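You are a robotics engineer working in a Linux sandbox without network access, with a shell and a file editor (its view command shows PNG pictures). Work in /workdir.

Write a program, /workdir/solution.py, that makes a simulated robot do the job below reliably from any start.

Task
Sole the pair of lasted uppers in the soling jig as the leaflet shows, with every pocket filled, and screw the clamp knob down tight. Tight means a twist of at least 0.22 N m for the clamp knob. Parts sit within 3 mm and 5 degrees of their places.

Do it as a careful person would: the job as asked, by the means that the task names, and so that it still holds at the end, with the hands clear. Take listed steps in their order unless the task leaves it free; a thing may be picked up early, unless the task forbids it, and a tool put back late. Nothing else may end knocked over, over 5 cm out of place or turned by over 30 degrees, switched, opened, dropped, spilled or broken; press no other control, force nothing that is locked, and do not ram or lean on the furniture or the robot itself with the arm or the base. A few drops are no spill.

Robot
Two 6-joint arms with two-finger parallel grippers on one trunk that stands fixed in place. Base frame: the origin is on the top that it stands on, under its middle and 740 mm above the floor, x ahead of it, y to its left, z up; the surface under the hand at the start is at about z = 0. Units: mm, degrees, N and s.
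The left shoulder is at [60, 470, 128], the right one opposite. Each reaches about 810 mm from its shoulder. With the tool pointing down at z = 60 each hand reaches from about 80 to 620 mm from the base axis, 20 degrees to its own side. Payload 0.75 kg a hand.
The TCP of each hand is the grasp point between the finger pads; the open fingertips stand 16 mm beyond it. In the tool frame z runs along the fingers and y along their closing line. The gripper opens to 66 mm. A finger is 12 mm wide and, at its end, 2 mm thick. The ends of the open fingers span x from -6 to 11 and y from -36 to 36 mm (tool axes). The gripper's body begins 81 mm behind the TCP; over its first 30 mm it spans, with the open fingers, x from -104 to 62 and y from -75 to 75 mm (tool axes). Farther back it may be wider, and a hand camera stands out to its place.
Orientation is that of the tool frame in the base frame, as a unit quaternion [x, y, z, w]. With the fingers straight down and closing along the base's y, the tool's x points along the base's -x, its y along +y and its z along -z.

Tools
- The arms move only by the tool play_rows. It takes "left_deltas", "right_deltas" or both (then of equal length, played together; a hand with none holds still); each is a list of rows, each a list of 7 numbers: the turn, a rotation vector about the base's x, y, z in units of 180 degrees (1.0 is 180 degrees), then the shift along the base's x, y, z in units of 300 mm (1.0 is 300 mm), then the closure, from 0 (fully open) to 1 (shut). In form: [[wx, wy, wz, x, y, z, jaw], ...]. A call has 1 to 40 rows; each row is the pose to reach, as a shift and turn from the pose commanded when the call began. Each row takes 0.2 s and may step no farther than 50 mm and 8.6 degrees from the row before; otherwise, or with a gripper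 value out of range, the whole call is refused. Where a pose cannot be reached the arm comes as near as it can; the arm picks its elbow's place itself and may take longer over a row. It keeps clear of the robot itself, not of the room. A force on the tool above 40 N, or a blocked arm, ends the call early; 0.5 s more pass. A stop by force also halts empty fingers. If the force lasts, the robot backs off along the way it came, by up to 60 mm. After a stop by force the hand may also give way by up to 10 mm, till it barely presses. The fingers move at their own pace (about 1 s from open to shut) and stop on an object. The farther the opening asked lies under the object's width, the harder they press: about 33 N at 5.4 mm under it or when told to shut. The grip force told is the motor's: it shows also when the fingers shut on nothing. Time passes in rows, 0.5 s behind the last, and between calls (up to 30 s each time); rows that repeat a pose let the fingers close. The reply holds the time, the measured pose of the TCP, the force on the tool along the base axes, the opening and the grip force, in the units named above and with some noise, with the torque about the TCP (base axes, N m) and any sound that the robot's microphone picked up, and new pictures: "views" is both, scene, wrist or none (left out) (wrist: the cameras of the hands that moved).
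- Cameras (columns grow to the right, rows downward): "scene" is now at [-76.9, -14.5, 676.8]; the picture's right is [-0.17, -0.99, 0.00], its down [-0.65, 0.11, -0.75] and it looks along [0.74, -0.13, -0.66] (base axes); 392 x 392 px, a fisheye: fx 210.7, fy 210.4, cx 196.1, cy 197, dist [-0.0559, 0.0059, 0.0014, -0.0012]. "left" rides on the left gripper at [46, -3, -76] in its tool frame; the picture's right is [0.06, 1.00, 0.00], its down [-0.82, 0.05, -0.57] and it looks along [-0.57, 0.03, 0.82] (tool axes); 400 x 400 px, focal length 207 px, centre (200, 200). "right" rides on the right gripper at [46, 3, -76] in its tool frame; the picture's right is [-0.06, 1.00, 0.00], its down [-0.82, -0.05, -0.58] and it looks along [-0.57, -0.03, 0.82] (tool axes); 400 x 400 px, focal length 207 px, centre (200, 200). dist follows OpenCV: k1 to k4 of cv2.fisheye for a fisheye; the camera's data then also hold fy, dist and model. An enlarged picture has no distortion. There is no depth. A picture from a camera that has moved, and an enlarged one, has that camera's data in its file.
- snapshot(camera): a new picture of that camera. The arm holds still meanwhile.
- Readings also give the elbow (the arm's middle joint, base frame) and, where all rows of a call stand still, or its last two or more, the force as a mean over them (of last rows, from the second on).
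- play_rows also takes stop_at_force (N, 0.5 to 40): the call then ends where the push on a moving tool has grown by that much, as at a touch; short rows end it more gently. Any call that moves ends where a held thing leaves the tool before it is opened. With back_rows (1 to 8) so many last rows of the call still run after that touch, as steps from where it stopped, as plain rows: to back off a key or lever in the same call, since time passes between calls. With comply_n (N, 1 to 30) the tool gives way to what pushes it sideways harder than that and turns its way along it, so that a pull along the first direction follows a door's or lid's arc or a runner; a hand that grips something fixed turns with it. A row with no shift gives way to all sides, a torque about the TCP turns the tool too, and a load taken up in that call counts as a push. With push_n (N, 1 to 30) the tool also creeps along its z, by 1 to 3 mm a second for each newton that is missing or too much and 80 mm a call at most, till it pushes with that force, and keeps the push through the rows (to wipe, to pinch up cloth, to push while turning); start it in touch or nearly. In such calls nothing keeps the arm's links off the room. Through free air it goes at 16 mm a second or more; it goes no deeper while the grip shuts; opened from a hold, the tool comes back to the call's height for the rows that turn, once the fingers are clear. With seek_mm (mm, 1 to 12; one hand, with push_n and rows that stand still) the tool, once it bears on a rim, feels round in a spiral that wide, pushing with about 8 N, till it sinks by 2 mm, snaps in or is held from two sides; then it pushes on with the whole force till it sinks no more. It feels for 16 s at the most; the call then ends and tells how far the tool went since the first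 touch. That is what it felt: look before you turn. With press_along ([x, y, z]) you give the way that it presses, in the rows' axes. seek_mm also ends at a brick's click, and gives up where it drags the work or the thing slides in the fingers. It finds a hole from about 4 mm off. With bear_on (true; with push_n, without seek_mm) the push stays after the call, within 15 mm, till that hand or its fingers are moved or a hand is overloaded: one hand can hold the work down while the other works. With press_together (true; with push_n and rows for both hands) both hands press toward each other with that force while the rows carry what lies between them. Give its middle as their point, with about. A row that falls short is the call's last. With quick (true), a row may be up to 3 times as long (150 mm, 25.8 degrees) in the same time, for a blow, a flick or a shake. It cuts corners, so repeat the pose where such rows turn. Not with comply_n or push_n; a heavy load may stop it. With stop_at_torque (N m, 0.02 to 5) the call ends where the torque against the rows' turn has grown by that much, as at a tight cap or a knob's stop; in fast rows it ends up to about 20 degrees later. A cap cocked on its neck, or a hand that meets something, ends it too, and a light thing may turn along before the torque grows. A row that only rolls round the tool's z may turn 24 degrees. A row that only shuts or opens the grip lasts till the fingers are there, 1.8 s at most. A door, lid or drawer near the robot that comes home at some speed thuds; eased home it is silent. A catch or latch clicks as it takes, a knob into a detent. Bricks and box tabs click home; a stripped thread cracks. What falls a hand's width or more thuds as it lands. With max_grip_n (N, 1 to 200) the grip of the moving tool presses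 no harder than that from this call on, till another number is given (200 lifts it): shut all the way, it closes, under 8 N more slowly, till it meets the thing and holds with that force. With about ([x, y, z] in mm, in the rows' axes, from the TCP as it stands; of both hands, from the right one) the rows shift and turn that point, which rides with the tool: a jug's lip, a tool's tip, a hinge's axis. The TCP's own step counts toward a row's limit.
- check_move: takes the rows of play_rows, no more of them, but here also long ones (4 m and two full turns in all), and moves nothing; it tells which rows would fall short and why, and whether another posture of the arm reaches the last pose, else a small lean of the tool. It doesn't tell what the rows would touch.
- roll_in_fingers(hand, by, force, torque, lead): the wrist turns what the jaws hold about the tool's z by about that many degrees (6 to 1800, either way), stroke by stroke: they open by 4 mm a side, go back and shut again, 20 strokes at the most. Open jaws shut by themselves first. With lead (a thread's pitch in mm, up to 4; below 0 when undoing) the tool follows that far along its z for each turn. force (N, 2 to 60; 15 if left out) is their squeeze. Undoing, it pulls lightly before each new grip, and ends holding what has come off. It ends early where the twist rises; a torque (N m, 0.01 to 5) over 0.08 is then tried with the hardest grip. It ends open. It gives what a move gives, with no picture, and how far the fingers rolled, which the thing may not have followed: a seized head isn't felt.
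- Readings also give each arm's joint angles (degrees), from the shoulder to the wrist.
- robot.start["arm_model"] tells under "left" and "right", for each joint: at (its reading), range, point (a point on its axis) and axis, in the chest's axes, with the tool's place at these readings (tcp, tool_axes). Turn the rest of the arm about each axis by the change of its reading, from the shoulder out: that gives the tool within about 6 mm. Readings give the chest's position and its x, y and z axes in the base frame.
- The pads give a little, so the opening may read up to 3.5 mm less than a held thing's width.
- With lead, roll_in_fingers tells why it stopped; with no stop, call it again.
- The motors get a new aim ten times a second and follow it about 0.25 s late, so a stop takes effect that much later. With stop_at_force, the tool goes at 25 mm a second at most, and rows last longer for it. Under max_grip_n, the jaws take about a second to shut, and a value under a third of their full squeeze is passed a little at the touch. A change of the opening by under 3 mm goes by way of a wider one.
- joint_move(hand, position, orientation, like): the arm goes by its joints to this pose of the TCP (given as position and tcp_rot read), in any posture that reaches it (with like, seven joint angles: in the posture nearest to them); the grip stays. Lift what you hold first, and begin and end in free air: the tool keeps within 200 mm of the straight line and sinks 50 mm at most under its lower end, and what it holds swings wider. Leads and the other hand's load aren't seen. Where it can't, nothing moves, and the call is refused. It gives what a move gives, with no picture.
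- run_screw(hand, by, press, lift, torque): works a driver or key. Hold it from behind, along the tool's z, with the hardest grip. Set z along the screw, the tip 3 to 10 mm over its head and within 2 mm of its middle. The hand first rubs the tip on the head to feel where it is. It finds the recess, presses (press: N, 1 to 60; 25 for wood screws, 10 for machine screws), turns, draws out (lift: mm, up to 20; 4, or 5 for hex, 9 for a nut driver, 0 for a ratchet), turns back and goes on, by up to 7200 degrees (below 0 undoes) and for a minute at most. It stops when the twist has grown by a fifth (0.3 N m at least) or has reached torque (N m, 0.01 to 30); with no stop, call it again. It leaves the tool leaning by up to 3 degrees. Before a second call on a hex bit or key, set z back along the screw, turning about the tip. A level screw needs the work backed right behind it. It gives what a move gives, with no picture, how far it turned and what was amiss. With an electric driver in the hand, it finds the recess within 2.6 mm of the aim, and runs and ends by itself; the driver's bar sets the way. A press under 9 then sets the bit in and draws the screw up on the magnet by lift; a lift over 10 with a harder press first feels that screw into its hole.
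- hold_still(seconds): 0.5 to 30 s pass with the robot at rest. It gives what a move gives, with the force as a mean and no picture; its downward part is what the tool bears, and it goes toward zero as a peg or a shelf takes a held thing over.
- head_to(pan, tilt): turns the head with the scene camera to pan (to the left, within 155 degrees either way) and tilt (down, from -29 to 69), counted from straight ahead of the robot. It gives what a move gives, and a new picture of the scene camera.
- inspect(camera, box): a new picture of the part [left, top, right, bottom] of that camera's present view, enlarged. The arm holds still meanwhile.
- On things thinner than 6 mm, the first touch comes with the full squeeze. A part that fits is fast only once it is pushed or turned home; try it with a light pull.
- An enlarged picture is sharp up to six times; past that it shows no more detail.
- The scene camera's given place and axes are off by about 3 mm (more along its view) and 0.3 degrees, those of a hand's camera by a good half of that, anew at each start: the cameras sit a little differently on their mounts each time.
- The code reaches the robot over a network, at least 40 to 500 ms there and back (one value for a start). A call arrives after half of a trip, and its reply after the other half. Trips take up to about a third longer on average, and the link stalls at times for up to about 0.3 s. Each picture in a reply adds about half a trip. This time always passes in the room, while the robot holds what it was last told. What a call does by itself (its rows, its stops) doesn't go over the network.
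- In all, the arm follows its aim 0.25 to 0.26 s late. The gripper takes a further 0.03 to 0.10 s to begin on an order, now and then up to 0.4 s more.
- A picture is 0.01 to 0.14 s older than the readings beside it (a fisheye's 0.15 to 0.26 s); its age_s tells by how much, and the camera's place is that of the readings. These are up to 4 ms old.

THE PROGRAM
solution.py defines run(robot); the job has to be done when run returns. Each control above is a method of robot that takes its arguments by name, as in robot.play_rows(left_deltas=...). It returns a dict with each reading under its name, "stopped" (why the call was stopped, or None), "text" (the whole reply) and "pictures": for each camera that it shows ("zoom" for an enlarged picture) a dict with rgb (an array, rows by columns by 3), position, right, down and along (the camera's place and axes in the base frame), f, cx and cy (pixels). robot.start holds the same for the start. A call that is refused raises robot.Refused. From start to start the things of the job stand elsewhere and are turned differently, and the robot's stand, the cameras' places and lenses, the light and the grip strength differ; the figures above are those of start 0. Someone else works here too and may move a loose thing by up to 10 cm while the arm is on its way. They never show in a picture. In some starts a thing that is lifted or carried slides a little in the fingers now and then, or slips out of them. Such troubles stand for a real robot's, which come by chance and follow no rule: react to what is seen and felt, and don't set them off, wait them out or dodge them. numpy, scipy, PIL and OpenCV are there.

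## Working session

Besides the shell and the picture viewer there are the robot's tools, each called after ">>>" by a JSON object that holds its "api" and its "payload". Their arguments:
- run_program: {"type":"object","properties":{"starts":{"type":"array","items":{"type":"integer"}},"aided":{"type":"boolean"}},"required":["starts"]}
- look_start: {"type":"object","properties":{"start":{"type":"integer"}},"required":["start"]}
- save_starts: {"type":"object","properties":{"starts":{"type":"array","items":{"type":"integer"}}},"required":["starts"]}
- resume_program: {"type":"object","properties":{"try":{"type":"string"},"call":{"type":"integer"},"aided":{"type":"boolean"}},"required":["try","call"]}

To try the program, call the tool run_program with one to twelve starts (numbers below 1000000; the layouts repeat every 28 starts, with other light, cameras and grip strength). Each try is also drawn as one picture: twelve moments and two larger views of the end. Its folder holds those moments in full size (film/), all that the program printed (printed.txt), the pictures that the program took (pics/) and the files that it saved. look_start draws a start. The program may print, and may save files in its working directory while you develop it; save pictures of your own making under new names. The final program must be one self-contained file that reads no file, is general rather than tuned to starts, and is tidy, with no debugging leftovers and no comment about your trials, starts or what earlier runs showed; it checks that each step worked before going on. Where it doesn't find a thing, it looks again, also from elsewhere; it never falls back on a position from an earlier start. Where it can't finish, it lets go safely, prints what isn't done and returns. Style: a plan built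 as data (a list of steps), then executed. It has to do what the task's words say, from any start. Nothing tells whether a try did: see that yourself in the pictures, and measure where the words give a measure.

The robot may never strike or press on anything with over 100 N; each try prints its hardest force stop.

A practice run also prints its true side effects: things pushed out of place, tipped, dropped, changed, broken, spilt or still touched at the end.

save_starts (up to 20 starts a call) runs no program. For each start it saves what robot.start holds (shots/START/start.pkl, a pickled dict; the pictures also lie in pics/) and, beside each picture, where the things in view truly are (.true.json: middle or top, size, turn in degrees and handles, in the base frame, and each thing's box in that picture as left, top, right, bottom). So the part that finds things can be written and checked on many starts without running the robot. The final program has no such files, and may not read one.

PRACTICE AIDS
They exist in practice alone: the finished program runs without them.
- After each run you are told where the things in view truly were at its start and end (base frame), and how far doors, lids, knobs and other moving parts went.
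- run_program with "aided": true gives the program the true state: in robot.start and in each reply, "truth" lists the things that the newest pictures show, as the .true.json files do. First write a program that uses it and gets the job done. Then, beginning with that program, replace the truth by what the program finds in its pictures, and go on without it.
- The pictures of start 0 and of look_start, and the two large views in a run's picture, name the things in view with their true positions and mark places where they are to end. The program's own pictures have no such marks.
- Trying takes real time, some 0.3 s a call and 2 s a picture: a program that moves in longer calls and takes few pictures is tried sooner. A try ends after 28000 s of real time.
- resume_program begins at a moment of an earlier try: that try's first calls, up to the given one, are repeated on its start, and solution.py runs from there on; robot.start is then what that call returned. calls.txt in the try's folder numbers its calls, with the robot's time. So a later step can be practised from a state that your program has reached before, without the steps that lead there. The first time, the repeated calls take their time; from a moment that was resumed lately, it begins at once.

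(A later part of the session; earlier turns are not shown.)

View /tmp/m.png

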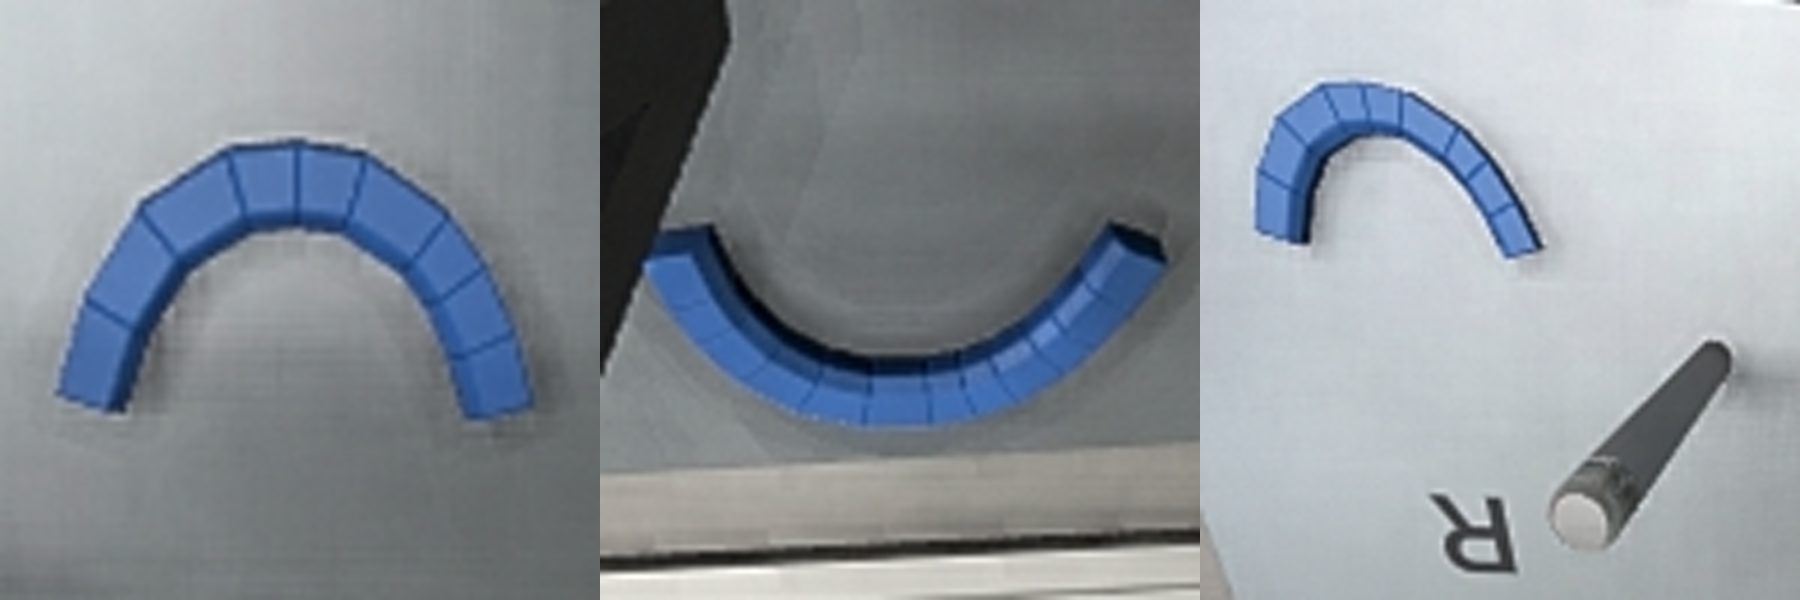

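```bash
cd /workdir; mkdir -p src; cat > src/a_geo.py <<'EOF'
import cv2
import numpy as np
from scipy.spatial import ConvexHull
from scipy.spatial.transform import Rotation


# ---------------------------------------------------------------- geometry (mm; poses are 4 x 4)

def pose(p=(0, 0, 0), R=None):
    T = np.eye(4)
    T[:3, 3] = p
    if R is not None:
        T[:3, :3] = R
    return T


def turn(axis, degrees):
    c, s = np.cos(np.radians(degrees)), np.sin(np.radians(degrees))
    i, j = {'x': (1, 2), 'y': (2, 0), 'z': (0, 1)}[axis]
    T = np.eye(4)
    T[i, i], T[i, j], T[j, i], T[j, j] = c, -s, s, c
    return T


def shift(x=0.0, y=0.0, z=0.0):
    return pose((x, y, z))


def flat(x, y, z, yaw):
    return shift(x, y, z) @ turn('z', yaw)


def twist(v):
    """The pose of a shift (mm) and a rotation vector (degrees)."""
    return pose(v[:3], cv2.Rodrigues(np.radians(np.asarray(v[3:6], float)))[0])


def untwist(T):
    return np.r_[T[:3, 3], Rotation.from_matrix(T[:3, :3]).as_rotvec(degrees=True)]


def inv(T):
    return pose(-T[:3, :3].T @ T[:3, 3], T[:3, :3].T)


def carry(T, points):
    return np.asarray(points, float) @ T[:3, :3].T + T[:3, 3]


def yaw_of(T):
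    return np.degrees(np.arctan2(T[1, 0], T[0, 0]))


def wrap(degrees, period=360.0):
    return (degrees + period / 2) % period - period / 2


def norm(v):
    return np.linalg.norm(v, axis=-1)


def unit(v):
    return v / (norm(v)[..., None] + 1e-12)


def circle(radius, count=24, x=0.0, y=0.0):
    a = np.arange(count) * 2 * np.pi / count
    return np.c_[x + radius * np.cos(a), y + radius * np.sin(a)]


def rectangle(length, width, x=0.0, y=0.0):
    return np.array([[1, -1], [1, 1], [-1, 1], [-1, -1]]) * [length / 2, width / 2] + [x, y]


def at_height(outline, z):
    return np.c_[outline, np.full(len(outline), float(z))]


def prism(outline, low, high):
    return np.vstack([at_height(outline, low), at_height(outline, high)])


def grown(outline, by):
    """A closed anticlockwise outline, moved outward."""
    along = unit(np.roll(outline, -1, 0) - outline)
    out = np.c_[along[:, 1], -along[:, 0]]
    mitre = out + np.roll(out, 1, 0)
    return outline + by * mitre / np.sum(mitre * out, 1)[:, None]
EOF
cat > src/b_fit.py <<'EOF'


# ---------------------------------------------------------------- fitting shapes to the edges in pictures

class Shape:
    """Corner points, with the convex pieces, marked lines and solids that are made of them.

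    A look is a colour weighting that rises from the inside of an edge to its outside.
    """

    def __init__(self):
        self.points = np.zeros((0, 3))
        self.pieces, self.lines, self.solids = [], [], []

    def _keep(self, points):
        first = len(self.points)
        self.points = np.vstack([self.points, points])
        return np.arange(first, len(self.points))

    def piece(self, points, look, either=False, group=None, weight=1.0):
        """A convex piece whose silhouette shows; the pieces of a group have one silhouette."""
        self.pieces.append((self._keep(points), look, either, group, weight))
        return self

    def line(self, points, look, either=False, weight=1.0):
        """A closed edge that runs anticlockwise round its inside, seen from above."""
        self.lines.append((self._keep(points), look, either, weight))
        return self

    def solid(self, points):
        """A convex body that hides what lies behind it."""
        self.solids.append(np.unique(ConvexHull(points).equations.round(4), axis=0))
        return self


class View:
    """A picture without distortion, and its camera's pose as given."""

    def __init__(self, picture):
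        self.rgb = picture['rgb'].astype(np.float32)
        self.f = float(picture['f'])
        self.centre = np.array([picture['cx'], picture['cy']], float) - 0.5
        axes = np.array([picture['right'], picture['down'], picture['along']]).T
        self.given = pose(picture['position'], Rotation.from_matrix(axes).as_matrix())
        self.size = np.array(self.rgb.shape[1::-1])

    def pixels(self, points):
        return self.centre + self.f * points[:, :2] / np.maximum(points[:, 2:], 1.0)

    def rays(self, pixels):
        return np.c_[(np.atleast_2d(pixels) - self.centre) / self.f, np.ones(len(np.atleast_2d(pixels)))]

    def colours(self, pixels):
        maps = pixels.astype(np.float32).reshape(len(pixels), -1, 2)
        found = cv2.remap(self.rgb, maps, None, cv2.INTER_LINEAR, borderMode=cv2.BORDER_REPLICATE)
        return found.reshape(*pixels.shape[:-1], 3)


def hidden(points, shape, T, margin):
    """Which points (camera frame) lie behind the solids of a shape at T."""
    back = inv(T)
    eye, ends = back[:3, 3], carry(back, points)
    result = np.zeros(len(points), bool)
    for planes in shape.solids:
        start = planes[:, :3] @ eye + planes[:, 3] - margin
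        rate = (ends - eye) @ planes[:, :3].T
        meet = -start / np.where(np.abs(rate) < 1e-9, 1e-9, rate)
        enter = np.where(rate < 0, meet, 0).max(1)
        leave = np.where(rate >= 0, meet, 1).min(1)
        result |= np.maximum(enter, 0) < np.minimum(leave, 1)
    return result


class Edges:
    """Sample points on the edges that a shape at T (camera frame) shows in a view."""

    def __init__(self, view, shape, T, covers, spacing=4.0):
        seen = carry(T, shape.points)
        flat_points = view.pixels(seen)
        spans, unions = [], {}
        for index, look, either, group, weight in shape.pieces:
            if seen[index, 2].min() < 12:
                continue
            ring = index[cv2.convexHull(flat_points[index].astype(np.float32), returnPoints=False).ravel()]
            spans.append((ring, 1.0, look, either, group, weight))
            if group:
                mask = unions.setdefault(group, np.zeros(view.size[::-1], np.uint8))
                cv2.fillConvexPoly(mask, np.round(flat_points[ring] * 16).astype(np.int32), 1, shift=4)
        eye_height = inv(T)[2, 3]
        for index, look, either, weight in shape.lines:
            if eye_height > shape.points[index, 2].max():
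                spans.append((index, -1.0, look, either, None, weight))
        parts = [self._sample(view, seen, flat_points, span, unions, spacing) for span in spans]
        table = np.vstack(parts) if parts else np.zeros((0, 12))
        first, second, share = table[:, 0].astype(int), table[:, 1].astype(int), table[:, 2:3]
        points = seen[first] * (1 - share) + seen[second] * share
        keep = np.ones(len(table), bool)
        for other, where, margin in covers:
            keep &= ~hidden(points, other, where, margin)
        table = table[keep]
        self.first, self.second, self.share = first[keep], second[keep], share[keep]
        self.pixels, self.normals, self.looks = table[:, 3:5], table[:, 5:7], table[:, 7:10]
        self.either, self.weights = table[:, 10] > 0, table[:, 11]
        self.view, self.points = view, self.among(shape.points)

    @staticmethod
    def _sample(view, seen, flat_points, span, unions, spacing):
        ring, side, look, either, group, weight = span
        a, b = ring, np.roll(ring, -1)
        ahead = (seen[a, 2] > 12) & (seen[b, 2] > 12)
        a, b = a[ahead], b[ahead]
        step = flat_points[b] - flat_points[a]
        lengths = norm(step)
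        ends = np.cumsum(lengths)
        if not len(ends) or ends[-1] < 2 * spacing:
            return np.zeros((0, 12))
        marks = np.arange(spacing / 2, ends[-1], spacing)
        k = np.searchsorted(ends, marks)
        t = 1 - (ends[k] - marks) / np.maximum(lengths[k], 1e-9)
        pixels = flat_points[a[k]] + t[:, None] * step[k]
        normals = side * unit(np.c_[step[k, 1], -step[k, 0]])
        share = t * seen[a[k], 2] / (t * seen[a[k], 2] + (1 - t) * seen[b[k], 2])
        table = np.c_[a[k], b[k], share, pixels, normals, np.tile([*look, either, weight], (len(k), 1))]
        table = table[np.all((pixels > 3) & (pixels < view.size - 4), 1)]
        if group:
            beyond = np.round(table[:, 3:5] + 2.0 * table[:, 5:7]).astype(int)
            table = table[unions[group][beyond[:, 1], beyond[:, 0]] == 0]
        return table

    def __len__(self):
        return len(self.pixels)

    def among(self, points):
        return points[self.first] * (1 - self.share) + points[self.second] * self.share

    def offsets(self, T, points=None):
        """How far the samples have moved outward, in pixels, if the shape is at T."""
        moved = self.view.pixels(carry(T, self.points if points is None else points))
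        return np.sum((moved - self.pixels) * self.normals, 1)

    def scan(self, reach):
        """Find the candidate edges along each sample's normal: their offsets and strengths."""
        steps = np.arange(-reach - 2, reach + 3.0)
        across = np.c_[-self.normals[:, 1], self.normals[:, 0]]
        grid = self.pixels[:, None] + steps[:, None] * self.normals[:, None]
        colours = sum(self.view.colours(grid + side * across[:, None]) for side in (-1, 0, 1)) / 3
        value = np.einsum('nsc,nc->ns', colours, self.looks)
        slope = value[:, 2:] - value[:, :-2]
        slope = np.where(self.either[:, None], np.abs(slope), slope)
        left, mid, right = slope[:, :-2], slope[:, 1:-1], slope[:, 2:]
        peak = (mid > left) & (mid >= right)
        self.found = steps[2:-2] + np.where(peak, (right - left) / np.maximum(4 * mid - 2 * left - 2 * right, 1e-6), 0)
        level = colours.max(2)
        contrast = mid / (np.maximum(level[:, 4:], level[:, :-4]) + 30)
        self.strength = np.where(peak, np.clip((contrast - 0.02) / 0.12, 0, 1) + 0.3 * np.clip(contrast, 0, 1), 0)

    def choose(self, offsets, spread):
        """The likeliest candidate for each sample, and how much it counts."""
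        score = self.strength * np.exp(-0.5 * ((self.found - offsets[:, None]) / spread) ** 2)
        best = score.argmax(1)
        rows = np.arange(len(best))
        return self.found[rows, best], np.minimum(score[rows, best], 1.0)

    def vote(self, reach):
        """The shift of the whole pattern within the picture that meets the most edges, and its score."""
        pad = reach + 2
        smooth = cv2.GaussianBlur(self.view.rgb, (0, 0), 1.3)
        level = cv2.dilate(smooth.max(2), np.ones((5, 5), np.uint8))[..., None] + 30
        slopes = [np.pad(np.gradient(smooth, axis=a) / level, ((pad, pad), (pad, pad), (0, 0))) for a in (1, 0)]
        total = np.zeros((2 * reach + 1,) * 2)
        for (u, v), n, look, either in zip(np.round(self.pixels).astype(int) + pad, self.normals, self.looks, self.either):
            window = np.s_[v - reach:v + reach + 1, u - reach:u + reach + 1]
            slope = (n[0] * slopes[0][window] + n[1] * slopes[1][window]) @ look
            total += np.tanh((np.abs(slope) * 0.6 if either else np.maximum(slope, 0)) / 0.05)
        v, u = np.unravel_index(total.argmax(), total.shape)
        return np.array([u - reach, v - reach], float), total.max() / max(len(self), 1)
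EOF
cat > dev.py <<'EOF'
import pickle,glob,json,sys,time
for f in sorted(glob.glob('/workdir/src/*.py')):
    exec(compile(open(f).read(),f,'exec'))
np.set_printoptions(precision=2,suppress=True,linewidth=200)
def draw(view,items,scale=2):
    im=cv2.resize(np.clip(view.rgb[...,::-1],0,255).astype(np.uint8),None,fx=scale,fy=scale,interpolation=cv2.INTER_CUBIC)
    for px,col in items:
        for u in px: cv2.circle(im,tuple(np.round(((u+.5)*scale-.5)*16).astype(int)),14,col,-1,cv2.LINE_AA,4)
    return im
def sheet(ims,cols,path='/tmp/m.png'):
    S=max(max(i.shape[:2]) for i in ims); o=[]
    for i in ims:
        c=np.zeros((S,S,3),np.uint8); c[:i.shape[0],:i.shape[1]]=i; o.append(c)
    while len(o)%cols: o.append(np.zeros((S,S,3),np.uint8))
    cv2.imwrite(path,np.vstack([np.hstack(o[i:i+cols]) for i in range(0,len(o),cols)]))
def reading(l,h): return pose(l[h+'_position'],Rotation.from_quat(l[h+'_tcp_rot']).as_matrix())
EOF
cat > a.py <<'EOF'
exec(open('dev.py').read())
L=pickle.load(open('runs/006_start0/log.pkl','rb'))
ims=[]
for l in L:
    if l['tag']=='jaw':
        v=View(l['pictures']['left']); print(l['left_finger_gap'],untwist(inv(reading(l,'left'))@v.given), (inv(reading(l,'left'))@v.given).round(4).tolist())
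        im=np.clip((v.rgb[...,::-1]/255)**0.5*255,0,255).astype(np.uint8)
        im=cv2.resize(im[130:],None,fx=2.4,fy=2.4,interpolation=cv2.INTER_CUBIC); ims.append(im)
cv2.imwrite('/tmp/m.png',np.vstack([np.hstack(ims[:2]),np.hstack(ims[2:4])]))
for s in (0,5,12):
  L=pickle.load(open(f'runs/007_start{s}/log.pkl','rb'))
  for h in('left','right'):
    a=np.array([untwist(inv(reading(l,h))@View(l['pictures'][h]).given) for l in L if l['tag']=='cal_'+h]); print(h,a.mean(0).round(3).tolist(),a.std(0))
EOF
python3 a.py
```

```text
66.1 [ 46.56  -1.45 -75.84 -27.97 -26.4   83.61] [[0.0602, -0.8177, -0.5726, 46.5635], [0.9982, 0.0498, 0.0339, -1.455], [0.0008, -0.5736, 0.8192, -75.8413], [0.0, 0.0, 0.0, 1.0]]
50.2 [ 46.57  -1.1  -75.67 -27.91 -26.54  83.58] [[0.0599, -0.8171, -0.5734, 46.566], [0.9982, 0.0507, 0.032, -1.1011], [0.003, -0.5743, 0.8186, -75.667], [0.0, 0.0, 0.0, 1.0]]
33.0 [ 46.67  -1.1  -75.67 -27.97 -26.59  83.56] [[0.06, -0.8163, -0.5744, 46.666], [0.9982, 0.0508, 0.0321, -1.1007], [0.003, -0.5753, 0.8179, -75.666], [0.0, 0.0, 0.0, 1.0]]
16.0 [ 46.77  -1.39 -75.96 -28.   -26.51  83.5 ] [[0.0614, -0.8166, -0.5739, 46.7656], [0.9981, 0.0515, 0.0335, -1.3931], [0.0022, -0.5749, 0.8182, -75.9589], [0.0, 0.0, 0.0, 1.0]]
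0.1 [ 46.71  -1.39 -76.05 -27.97 -26.45  83.51] [[0.0616, -0.8171, -0.5732, 46.7136], [0.9981, 0.0514, 0.0339, -1.3925], [0.0018, -0.5742, 0.8187, -76.0515], [0.0, 0.0, 0.0, 1.0]]Traceback (most recent call last):
  File "/workdir/a.py", line 13, in <module>
    a=np.array([untwist(inv(reading(l,h))@View(l['pictures'][h]).given) for l in L if l['tag']=='cal_'+h]); print(h,a.mean(0).round(3).tolist(),a.std(0))
                            ~~~~~~~^^^^^
  File "<string>", line 16, in reading
KeyError: 'left_position'
```

View /tmp/m.png

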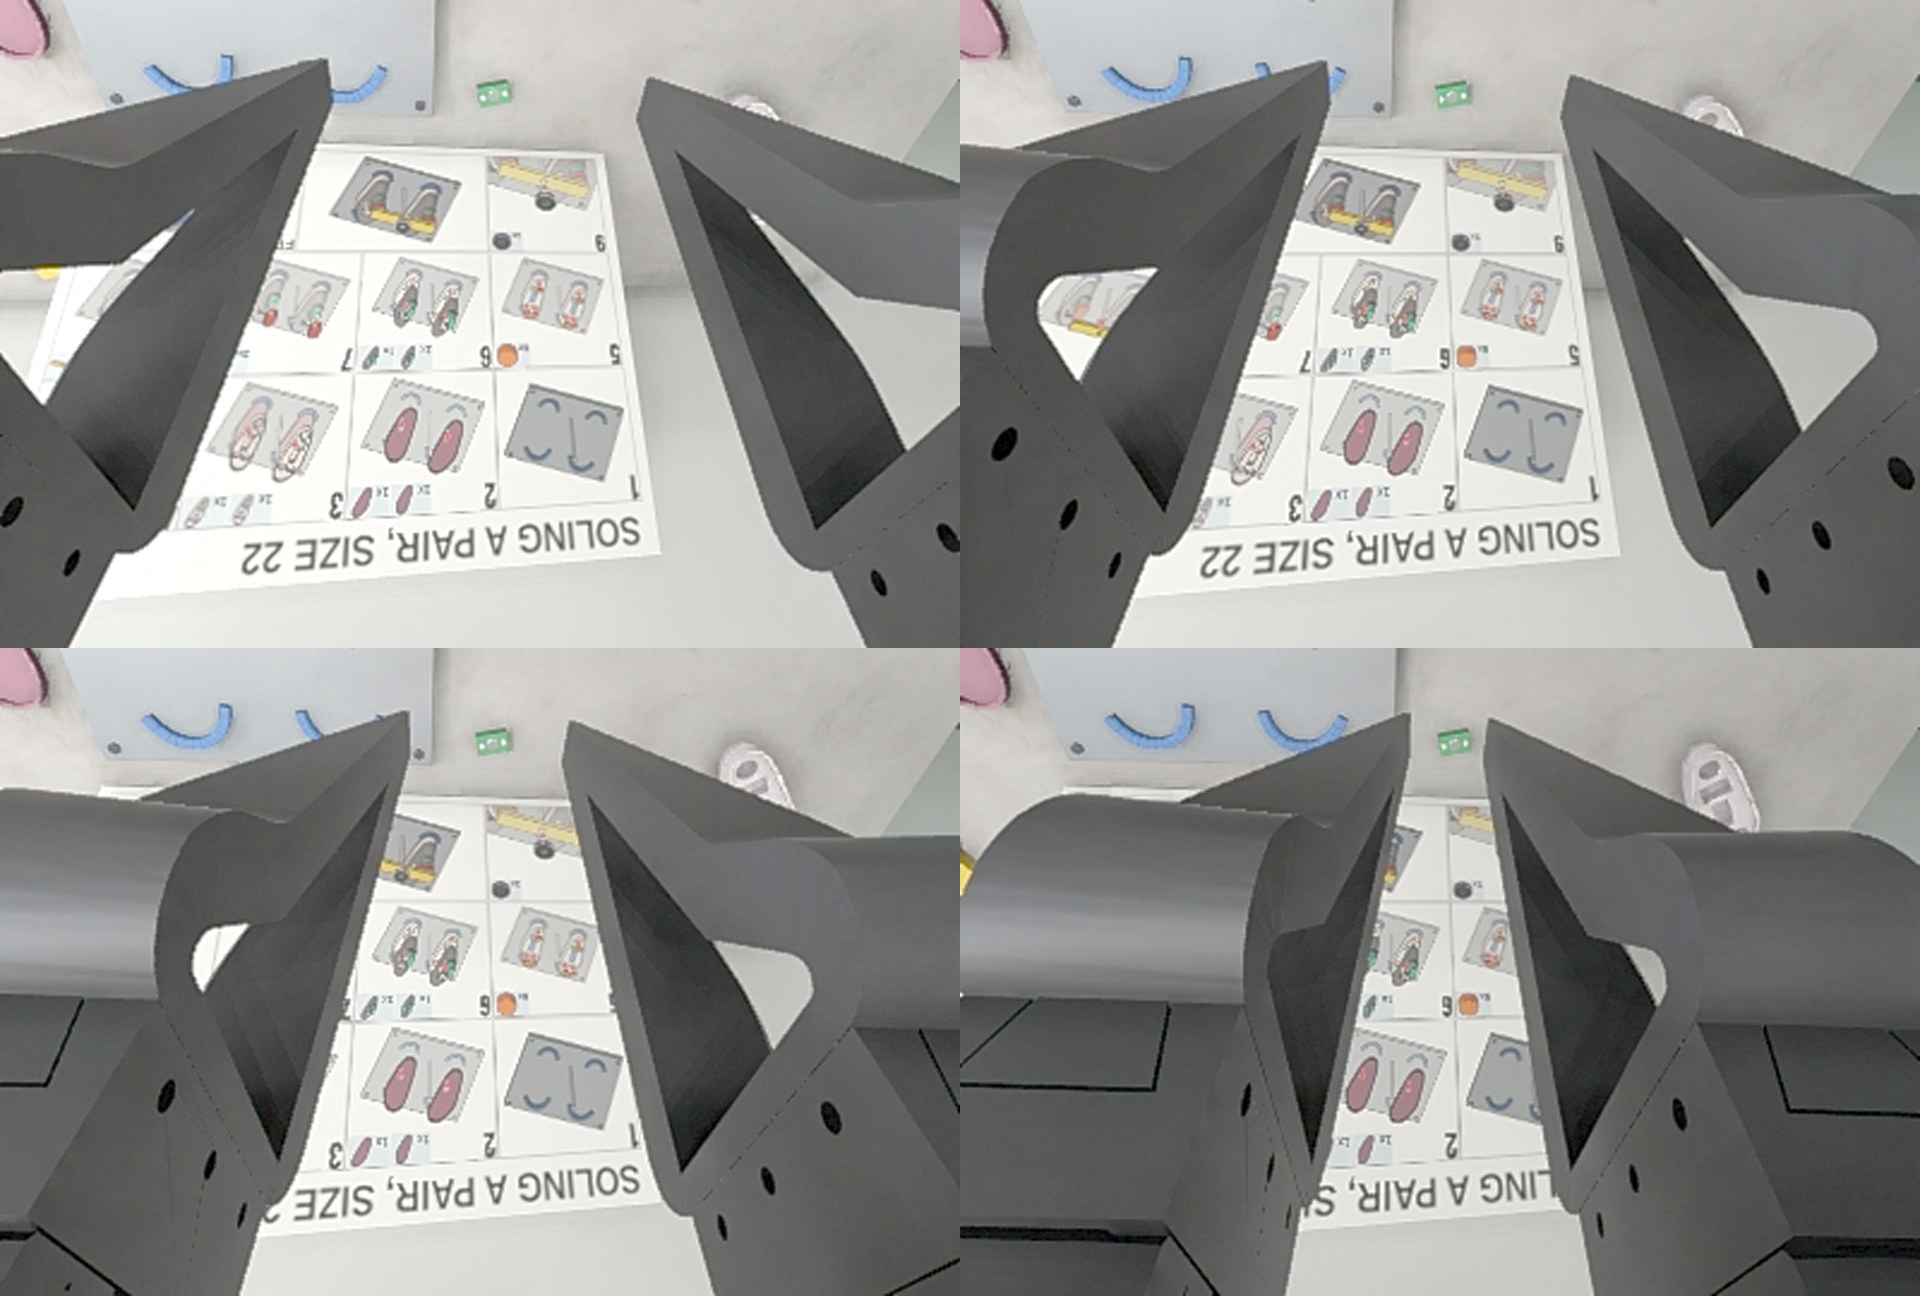

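```bash
cd /workdir; cat > a.py <<'EOF'
exec(open('dev.py').read())
ims=[]
for h in('left','right'):
  for s in range(10):
    l=pickle.load(open(f'shots/{s}/start.pkl','rb')); v=View(l['pictures'][h])
    print(h,s,untwist(inv(reading(l,h))@v.given),v.centre,l[h+'_finger_gap'])
    im=np.clip((v.rgb[...,::-1]/255)**0.6*255,0,255).astype(np.uint8)
    c=np.hstack([im[140:195,115:150],im[140:195,255:290]]); c=cv2.resize(c,None,fx=5,fy=5,interpolation=cv2.INTER_CUBIC)
    for y in range(0,275,50): c[y,::4]=(0,0,255)
    for x in range(0,350,50): c[::4,x]=(0,0,255)
    ims.append(c)
cv2.imwrite('/tmp/m.png',np.vstack([np.hstack(ims[i:i+5]) for i in range(0,20,5)]))
EOF
python3 a.py
```

```text
left 0 [ 46.81  -1.29 -75.94 -28.05 -26.53  83.49] [199.5 199.5] 65.9
left 1 [ 46.14  -4.68 -75.69 -28.08 -26.29  83.74] [199.5 199.5] 65.9
left 2 [ 48.15  -2.99 -75.55 -28.   -26.48  83.64] [199.5 199.5] 66.1
left 3 [ 47.71  -1.3  -75.93 -28.09 -26.51  83.66] [199.5 199.5] 66.0
left 4 [ 47.85  -3.59 -75.95 -28.05 -26.22  83.64] [199.5 199.5] 66.0
left 5 [ 47.45  -4.09 -75.55 -28.16 -26.4   83.7 ] [199.5 199.5] 65.7
left 6 [ 46.61  -1.1  -75.83 -28.2  -26.33  83.75] [199.5 199.5] 66.0
left 7 [ 44.92  -2.75 -76.27 -27.95 -26.38  83.79] [199.5 199.5] 66.1
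left 8 [ 47.95  -2.74 -75.73 -28.04 -26.33  83.54] [199.5 199.5] 66.0
left 9 [ 45.4   -3.18 -75.78 -28.16 -26.47  83.63] [199.5 199.5] 65.9
right 0 [ 46.15   3.43 -75.96 -26.76 -28.63  90.07] [199.5 199.5] 66.0
right 1 [ 46.9    2.29 -75.85 -26.96 -28.56  90.32] [199.5 199.5] 65.9
right 2 [ 47.4    3.09 -75.95 -26.82 -28.59  90.21] [199.5 199.5] 66.2
right 3 [ 46.46   3.54 -75.96 -26.74 -28.54  90.13] [199.5 199.5] 66.0
right 4 [ 47.11   2.93 -76.36 -26.77 -28.46  90.23] [199.5 199.5] 66.0
right 5 [ 47.54   2.73 -75.95 -26.93 -28.57  90.32] [199.5 199.5] 66.0
right 6 [ 46.1    3.94 -76.14 -26.8  -28.49  90.25] [199.5 199.5] 66.0
right 7 [ 45.65   2.48 -76.06 -26.8  -28.48  90.33] [199.5 199.5] 65.8
right 8 [ 47.06   3.33 -76.07 -26.82 -28.42  90.15] [199.5 199.5] 66.2
right 9 [ 46.01   2.29 -75.96 -26.8  -28.53  90.27] [199.5 199.5] 65.9
```

View /tmp/m.png

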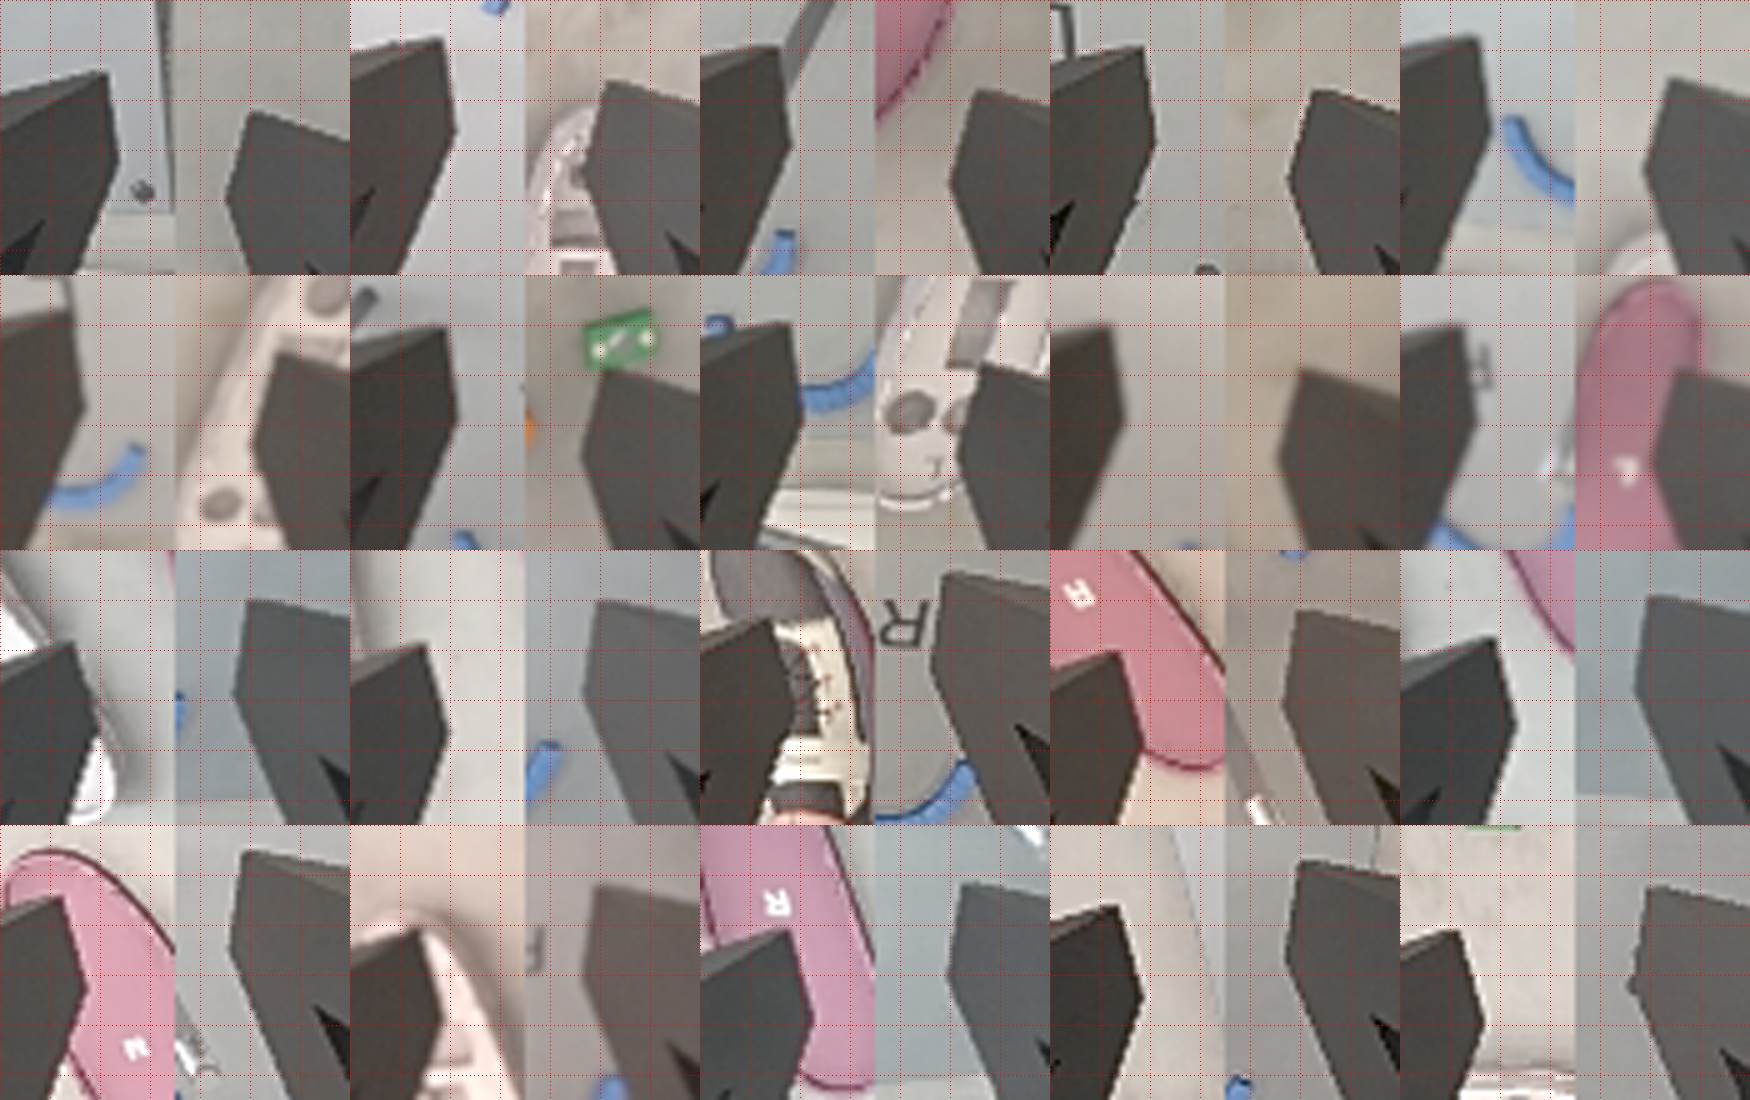

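```bash
cd /workdir; cat > a.py <<'EOF'
exec(open('dev.py').read())
from scipy.optimize import least_squares
M={}
for h in('left','right'):
  a=[]
  for s in range(20):
    l=pickle.load(open(f'shots/{s}/start.pkl','rb')); v=View(l['pictures'][h]); a.append(untwist(inv(reading(l,h))@v.given))
  M[h]=np.mean(a,0); print(h,M[h].round(2).tolist(),np.std(a,0))
C=inv(twist(M['left']))
def px(u,v): return np.array([(u+.5)/2.4-.5,(v+.5)/2.4-.5+130])
obs={'top':[(66.1,-1,327,59),(66.1,1,649,77),(16,-1,449,65),(16,1,529,70)],'bot':[(66.1,-1,330,101),(66.1,1,637,119),(16,-1,450,109),(16,1,524,112)],'low':[(66.1,-1,165,530),(66.1,1,780,548),(16,-1,365,540),(16,1,573,545)],
'holetip':[(66.1,-1,296,130),(66.1,1,677,150),(16,-1,434,138),(16,1,542,145)],'holelow':[(66.1,-1,136,511),(66.1,1,816,529),(16,-1,352,517),(16,1,590,522)],'knee':[(33,-1,280,176),(33,1,708,192),(16,-1,368,180),(16,1,622,190)],
'kn':[(33,-1,235,163),(33,1,800,192),(16,-1,340,168),(16,1,690,192)],'kn2':[(33,-1,155,290),(33,1,862,300),(16,-1,285,300),(16,1,742,310)]}
for k,o in obs.items():
    def f(x): return np.concatenate([v.pixels(carry(C,[[x[0],s*(g/2+x[1])+x[3],x[2]]]))[0]-px(a,b) for g,s,a,b in o])
    r=least_squares(f,[0,0,0,0]); print(k,r.x,r.fun)
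EOF
python3 a.py
```

```text
left [46.78, -2.82, -75.81, -28.09, -26.41, 83.66] [1.18 1.06 0.18 0.08 0.08 0.07]
right [46.6, 2.91, -76.05, -26.84, -28.53, 90.24] [0.59 0.52 0.16 0.07 0.05 0.07]
top [ 4.85  0.29 20.02  1.81] [-0.15 -0.09 -0.15 -0.16  0.14  0.24  0.15  0.01]
bot [-4.22 -0.06 18.4   1.71] [ 0.37  0.48  0.43 -0.31 -0.39 -0.27 -0.42  0.09]
low [-25.9    4.83 -52.17   0.91] [-1.89  1.6  -2.01 -0.21  1.92 -0.63  1.98 -0.79]
holetip [-1.33  1.92  1.46  1.78] [-0.18  0.46 -0.17  0.11  0.16  0.04  0.19 -0.62]
holelow [-18.21   5.53 -52.66   0.91] [-2.41  0.25 -2.63 -0.54  2.48  0.    2.56  0.27]
knee [ 17.72   4.42 -37.11   0.62] [-0.18 -0.68 -0.27  1.07  0.24 -0.6   0.21  0.24]
kn [ 23.72   5.91 -44.21   1.8 ] [-1.21  0.9  -1.27  0.05  1.14  1.01  1.34 -2.01]
kn2 [ 20.22   7.57 -53.39   1.35] [ 0.12 -1.58 -0.16  5.78  0.09 -3.63 -0.05 -0.34]
```

```bash
cd /workdir; cat >> src/b_fit.py <<'EOF'


def edges_in(layout, spacing=4.0):
    """The edges of every tracked shape. A layout lists (view, shape, pose in the camera frame, tracked)."""
    return [Edges(view, shape, T, [(s, W, s.margin) for v, s, W, _ in layout if v is view and s is not shape], spacing)
            for view, shape, T, tracked in layout if tracked]


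def tracked_poses(layout):
    return [T for _, _, T, tracked in layout if tracked]


def linearise(layout_of, x, edges):
    """The change of each sample's pixel position with the unknowns."""
    def pixels(values):
        return np.vstack([e.view.pixels(carry(T, e.points)) for e, T in zip(edges, tracked_poses(layout_of(values)))])
    base = pixels(x)
    return np.stack([(pixels(x + step) - base) / 0.01 for step in 0.01 * np.eye(len(x))], 2)


def coarse_fit(layout_of, x, information, reach):
    """Move the unknowns so that the first tracked shape lies where its pattern fits best."""
    edges = edges_in(layout_of(x), 6.0)[:1]
    if len(edges[0]) < 6:
        return x, 0.0
    offset, score = edges[0].vote(reach)
    J = linearise(layout_of, x, edges).reshape(-1, len(x))
    weight = 10.0 / len(edges[0])
    wanted = np.tile(offset, len(edges[0]))
    return x + np.linalg.solve(weight * J.T @ J + information, weight * J.T @ wanted), score


class Fit:
    """The unknowns that lay the tracked shapes on their edges, given a prior round zero."""

    NOISE = 1.0

    def __init__(self, layout_of, x, information, reaches=(8, 4, 2)):
        for reach in reaches:
            edges = edges_in(layout_of(x))
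            J = np.einsum('nk,nkj->nj', np.vstack([e.normals for e in edges]), linearise(layout_of, x, edges))
            cuts = np.cumsum([len(e) for e in edges])[:-1]
            trust = np.concatenate([e.weights for e in edges]) / self.NOISE ** 2
            step = np.zeros(len(x))
            for e in edges:
                if len(e):
                    e.scan(reach + 1)
            for spread in np.geomspace(reach * 0.6, max(0.7, reach * 0.2), 6):
                picks = [e.choose(o, spread) if len(e) else (o, o) for e, o in zip(edges, np.split(J @ step, cuts))]
                found, weight = (np.concatenate(column) for column in zip(*picks))
                weighted = J.T * (weight * trust / max(1.0, spread))
                step = np.linalg.solve(weighted @ J + information, weighted @ found - information @ x)
            x = x + step
        self.x, self.edges, self.picks = x, edges, picks
        self.evidence = weighted @ J
        self.covariance = np.linalg.inv(self.evidence + information)
        self.counts = [len(e) for e in edges]
        self.scores = [float(np.average(w, weights=e.weights)) if len(e) else 0.0 for e, (_, w) in zip(edges, picks)]


def prior(*deviations):
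    return np.diag(1.0 / np.square(np.concatenate([np.atleast_1d(d) for d in deviations]).astype(float)))
EOF
python3 - <<'EOF'
import re
s=open('/workdir/src/b_fit.py').read()
s=s.replace("""    def __init__(self):
        self.points = np.zeros((0, 3))
""","""    def __init__(self, margin=1.5):
        self.margin = margin
        self.points = np.zeros((0, 3))
""")
open('/workdir/src/b_fit.py','w').write(s)
EOF
cat >> dev.py <<'EOF'
def drawfit(fit,view,scale=2):
    it=[]
    for e,(f,w) in zip(fit.edges,fit.picks):
        if e.view is view and len(e): it+=[(e.pixels[w>0.4],(0,255,0)),(e.pixels[w<=0.4],(0,0,255))]
    return draw(view,it,scale)
def bundle(build,th,th0,ths,obs,reaches=(4,3,2,2),verbose=True,spacing=3.0):
    """build(th)->dict name->Shape. obs: dicts with x, info, layout(x,shapes)."""
    th=np.array(th,float); n=len(th); Pth=np.diag(1/np.square(ths))
    for reach in reaches:
        S=build(th); names={id(s):k for k,s in S.items()}
        dS=[build(th+0.01*e) for e in np.eye(n)]
        D={k:np.stack([(d[k].points-S[k].points)/0.01 for d in dS],2) for k in S}
        data=[]
        for o in obs:
            lo=lambda x:o['layout'](x,S); lay=lo(o['x']); E=edges_in(lay,spacing); tr=[l for l in lay if l[3]]
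            Jx=np.einsum('nk,nkj->nj',np.vstack([e.normals for e in E]),linearise(lo,o['x'],E)); Jt=[]
            for e,(v,s,T,_) in zip(E,tr):
                if not len(e): continue
                e.scan(reach+1)
                G=np.stack([(e.offsets(T,e.points+0.01*a)-e.offsets(T))/0.01 for a in np.eye(3)],1)
                if id(s) in names:
                    d=D[names[id(s)]]; dP=d[e.first]*(1-e.share[...,None])+d[e.second]*e.share[...,None]; Jt.append(np.einsum('nk,nkj->nj',G,dP))
                else: Jt.append(np.zeros((len(e),n)))
            E=[e for e in E if len(e)]
            if not E: continue
            data.append(dict(o=o,E=E,Jx=Jx,Jt=np.vstack(Jt),dx=np.zeros(len(o['x'])),cuts=np.cumsum([len(e) for e in E])[:-1],tw=np.concatenate([e.weights for e in E])))
        dt=np.zeros(n)
        for spread in np.geomspace(reach*0.6,max(0.7,reach*0.2),5):
            H=Pth.copy(); g=-Pth@(th-th0); 
            for d in data:
                off=d['Jx']@d['dx']+d['Jt']@dt
                pk=[e.choose(a,spread) for e,a in zip(d['E'],np.split(off,d['cuts']))]
                f,w=(np.concatenate(c) for c in zip(*pk)); d['res']=f-off; d['w']=w; w=w*d['tw']; o=d['o']
                o['edges'],o['picks']=d['E'],pk
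                A=(d['Jx'].T*w)@d['Jx']+o['info']; B=(d['Jx'].T*w)@d['Jt']; a=(d['Jx'].T*w)@f-o['info']@o['x']
                d['Ai']=np.linalg.inv(A); d['B']=B; d['a']=a
                H+=(d['Jt'].T*w)@d['Jt']-B.T@d['Ai']@B; g+=(d['Jt'].T*w)@f-B.T@d['Ai']@a
            dt=np.linalg.solve(H,g)
            for d in data: d['dx']=d['Ai']@(d['a']-d['B']@dt)
        th=th+dt
        for d in data: d['o']['x']=d['o']['x']+d['dx']; d['o']['score']=d['w'].mean()
        r=np.concatenate([d['res'] for d in data]); w=np.concatenate([d['w'] for d in data])
        if verbose: print('reach',reach,'rms',np.sqrt((w*r*r).sum()/w.sum()).round(3),'score',w.mean().round(3),'step',np.abs(dt).max().round(2),flush=True)
    return th,np.sqrt(np.diag(np.linalg.inv(H)))
class O:
    def __init__(s,o): s.edges,s.picks=o['edges'],o['picks']
EOF
cat > m_finger.py <<'EOF'
exec(open('dev.py').read())
M={'left':twist([46.78,-2.82,-75.81,-28.09,-26.41,83.66]),'right':twist([46.6,2.91,-76.05,-26.84,-28.53,90.24])}
DARK=(1/3,1/3,1/3)
def build(t):
    S={}
    for sg in(-1,1):
        P=np.array([[t[0],t[1],t[2]],[t[3],t[4],t[5]],[t[6],t[7],-50],[t[8],t[9],-37],[18,4.4,-37],[0,20,-50]],float); P[:,1]*=sg
        S[sg]=Shape().piece(P,DARK)
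    return S
cover=Shape(0).solid(prism(rectangle(80,300,5,0),-70,-30))
obs=[]
def add(l,h,gap,mount=None):
    v=View(l['pictures'][h]); G=inv(reading(l,h))@v.given
    def lay(x,S,v=v,h=h,gap=gap):
        C=inv(M[h]@twist(x)); return [(v,S[sg],C@shift(y=sg*gap/2),True) for sg in(-1,1)]+[(v,cover,C,False)]
    obs.append(dict(x=np.zeros(6),info=prior([1.5]*3,[.5]*3)*4,layout=lay,v=v,given=untwist(inv(M[h])@G),h=h))
for s in range(20):
    l=pickle.load(open(f'shots/{s}/start.pkl','rb'))
    for h in M: add(l,h,66)
th0=np.array([5.5,0.2,18,-4.5,0,17,-25.5,4.5,17,22.]); 
L=pickle.load(open('runs/006_start0/log.pkl','rb')); J=[l for l in L if l['tag']=='jaw'][:4]; V=[View(l['pictures']['left']) for l in J]
def lay(x,S):
    C=inv(M['left']@twist(x)); return sum([[(v,S[sg],C@shift(y=sg*l['left_finger_gap']/2),True) for sg in(-1,1)]+[(v,cover,C,False)] for v,l in zip(V,J)],[])
obs.append(dict(x=np.zeros(6),info=prior([1.5]*3,[.5]*3)*4,layout=lay,v=V[2],given=np.zeros(6),h='x'))
th,sd=bundle(build,th0,th0,np.full(10,5.),obs,reaches=(14,10,6,4,3,2,2))
print(th.round(2).tolist(),sd)
for o in obs[:16]+obs[-1:]: print(o['h'],o['x'],o['given'],round(o['score'],2))
for h in M:
    X=np.array([o['x'] for o in obs if o['h']==h]); G=np.array([o['given'] for o in obs if o['h']==h]); print(h,X.mean(0),X.std(0),[round(np.corrcoef(X[:,i],G[:,i])[0,1],2) for i in range(6)])
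sheet([drawfit(O(o),o['v'],1.5) for o in (obs[0],obs[3],obs[-1])],3)
EOF
python3 m_finger.py
```

```text
Traceback (most recent call last):
  File "/workdir/m_finger.py", line 25, in <module>
    th,sd=bundle(build,th0,th0,np.full(10,5.),obs,reaches=(14,10,6,4,3,2,2))
          ~~~~~~^^^^^^^^^^^^^^^^^^^^^^^^^^^^^^^^^^^^^^^^^^^^^^^^^^^^^^^^^^^^
  File "<string>", line 58, in bundle
ValueError: need at least one array to concatenate
```

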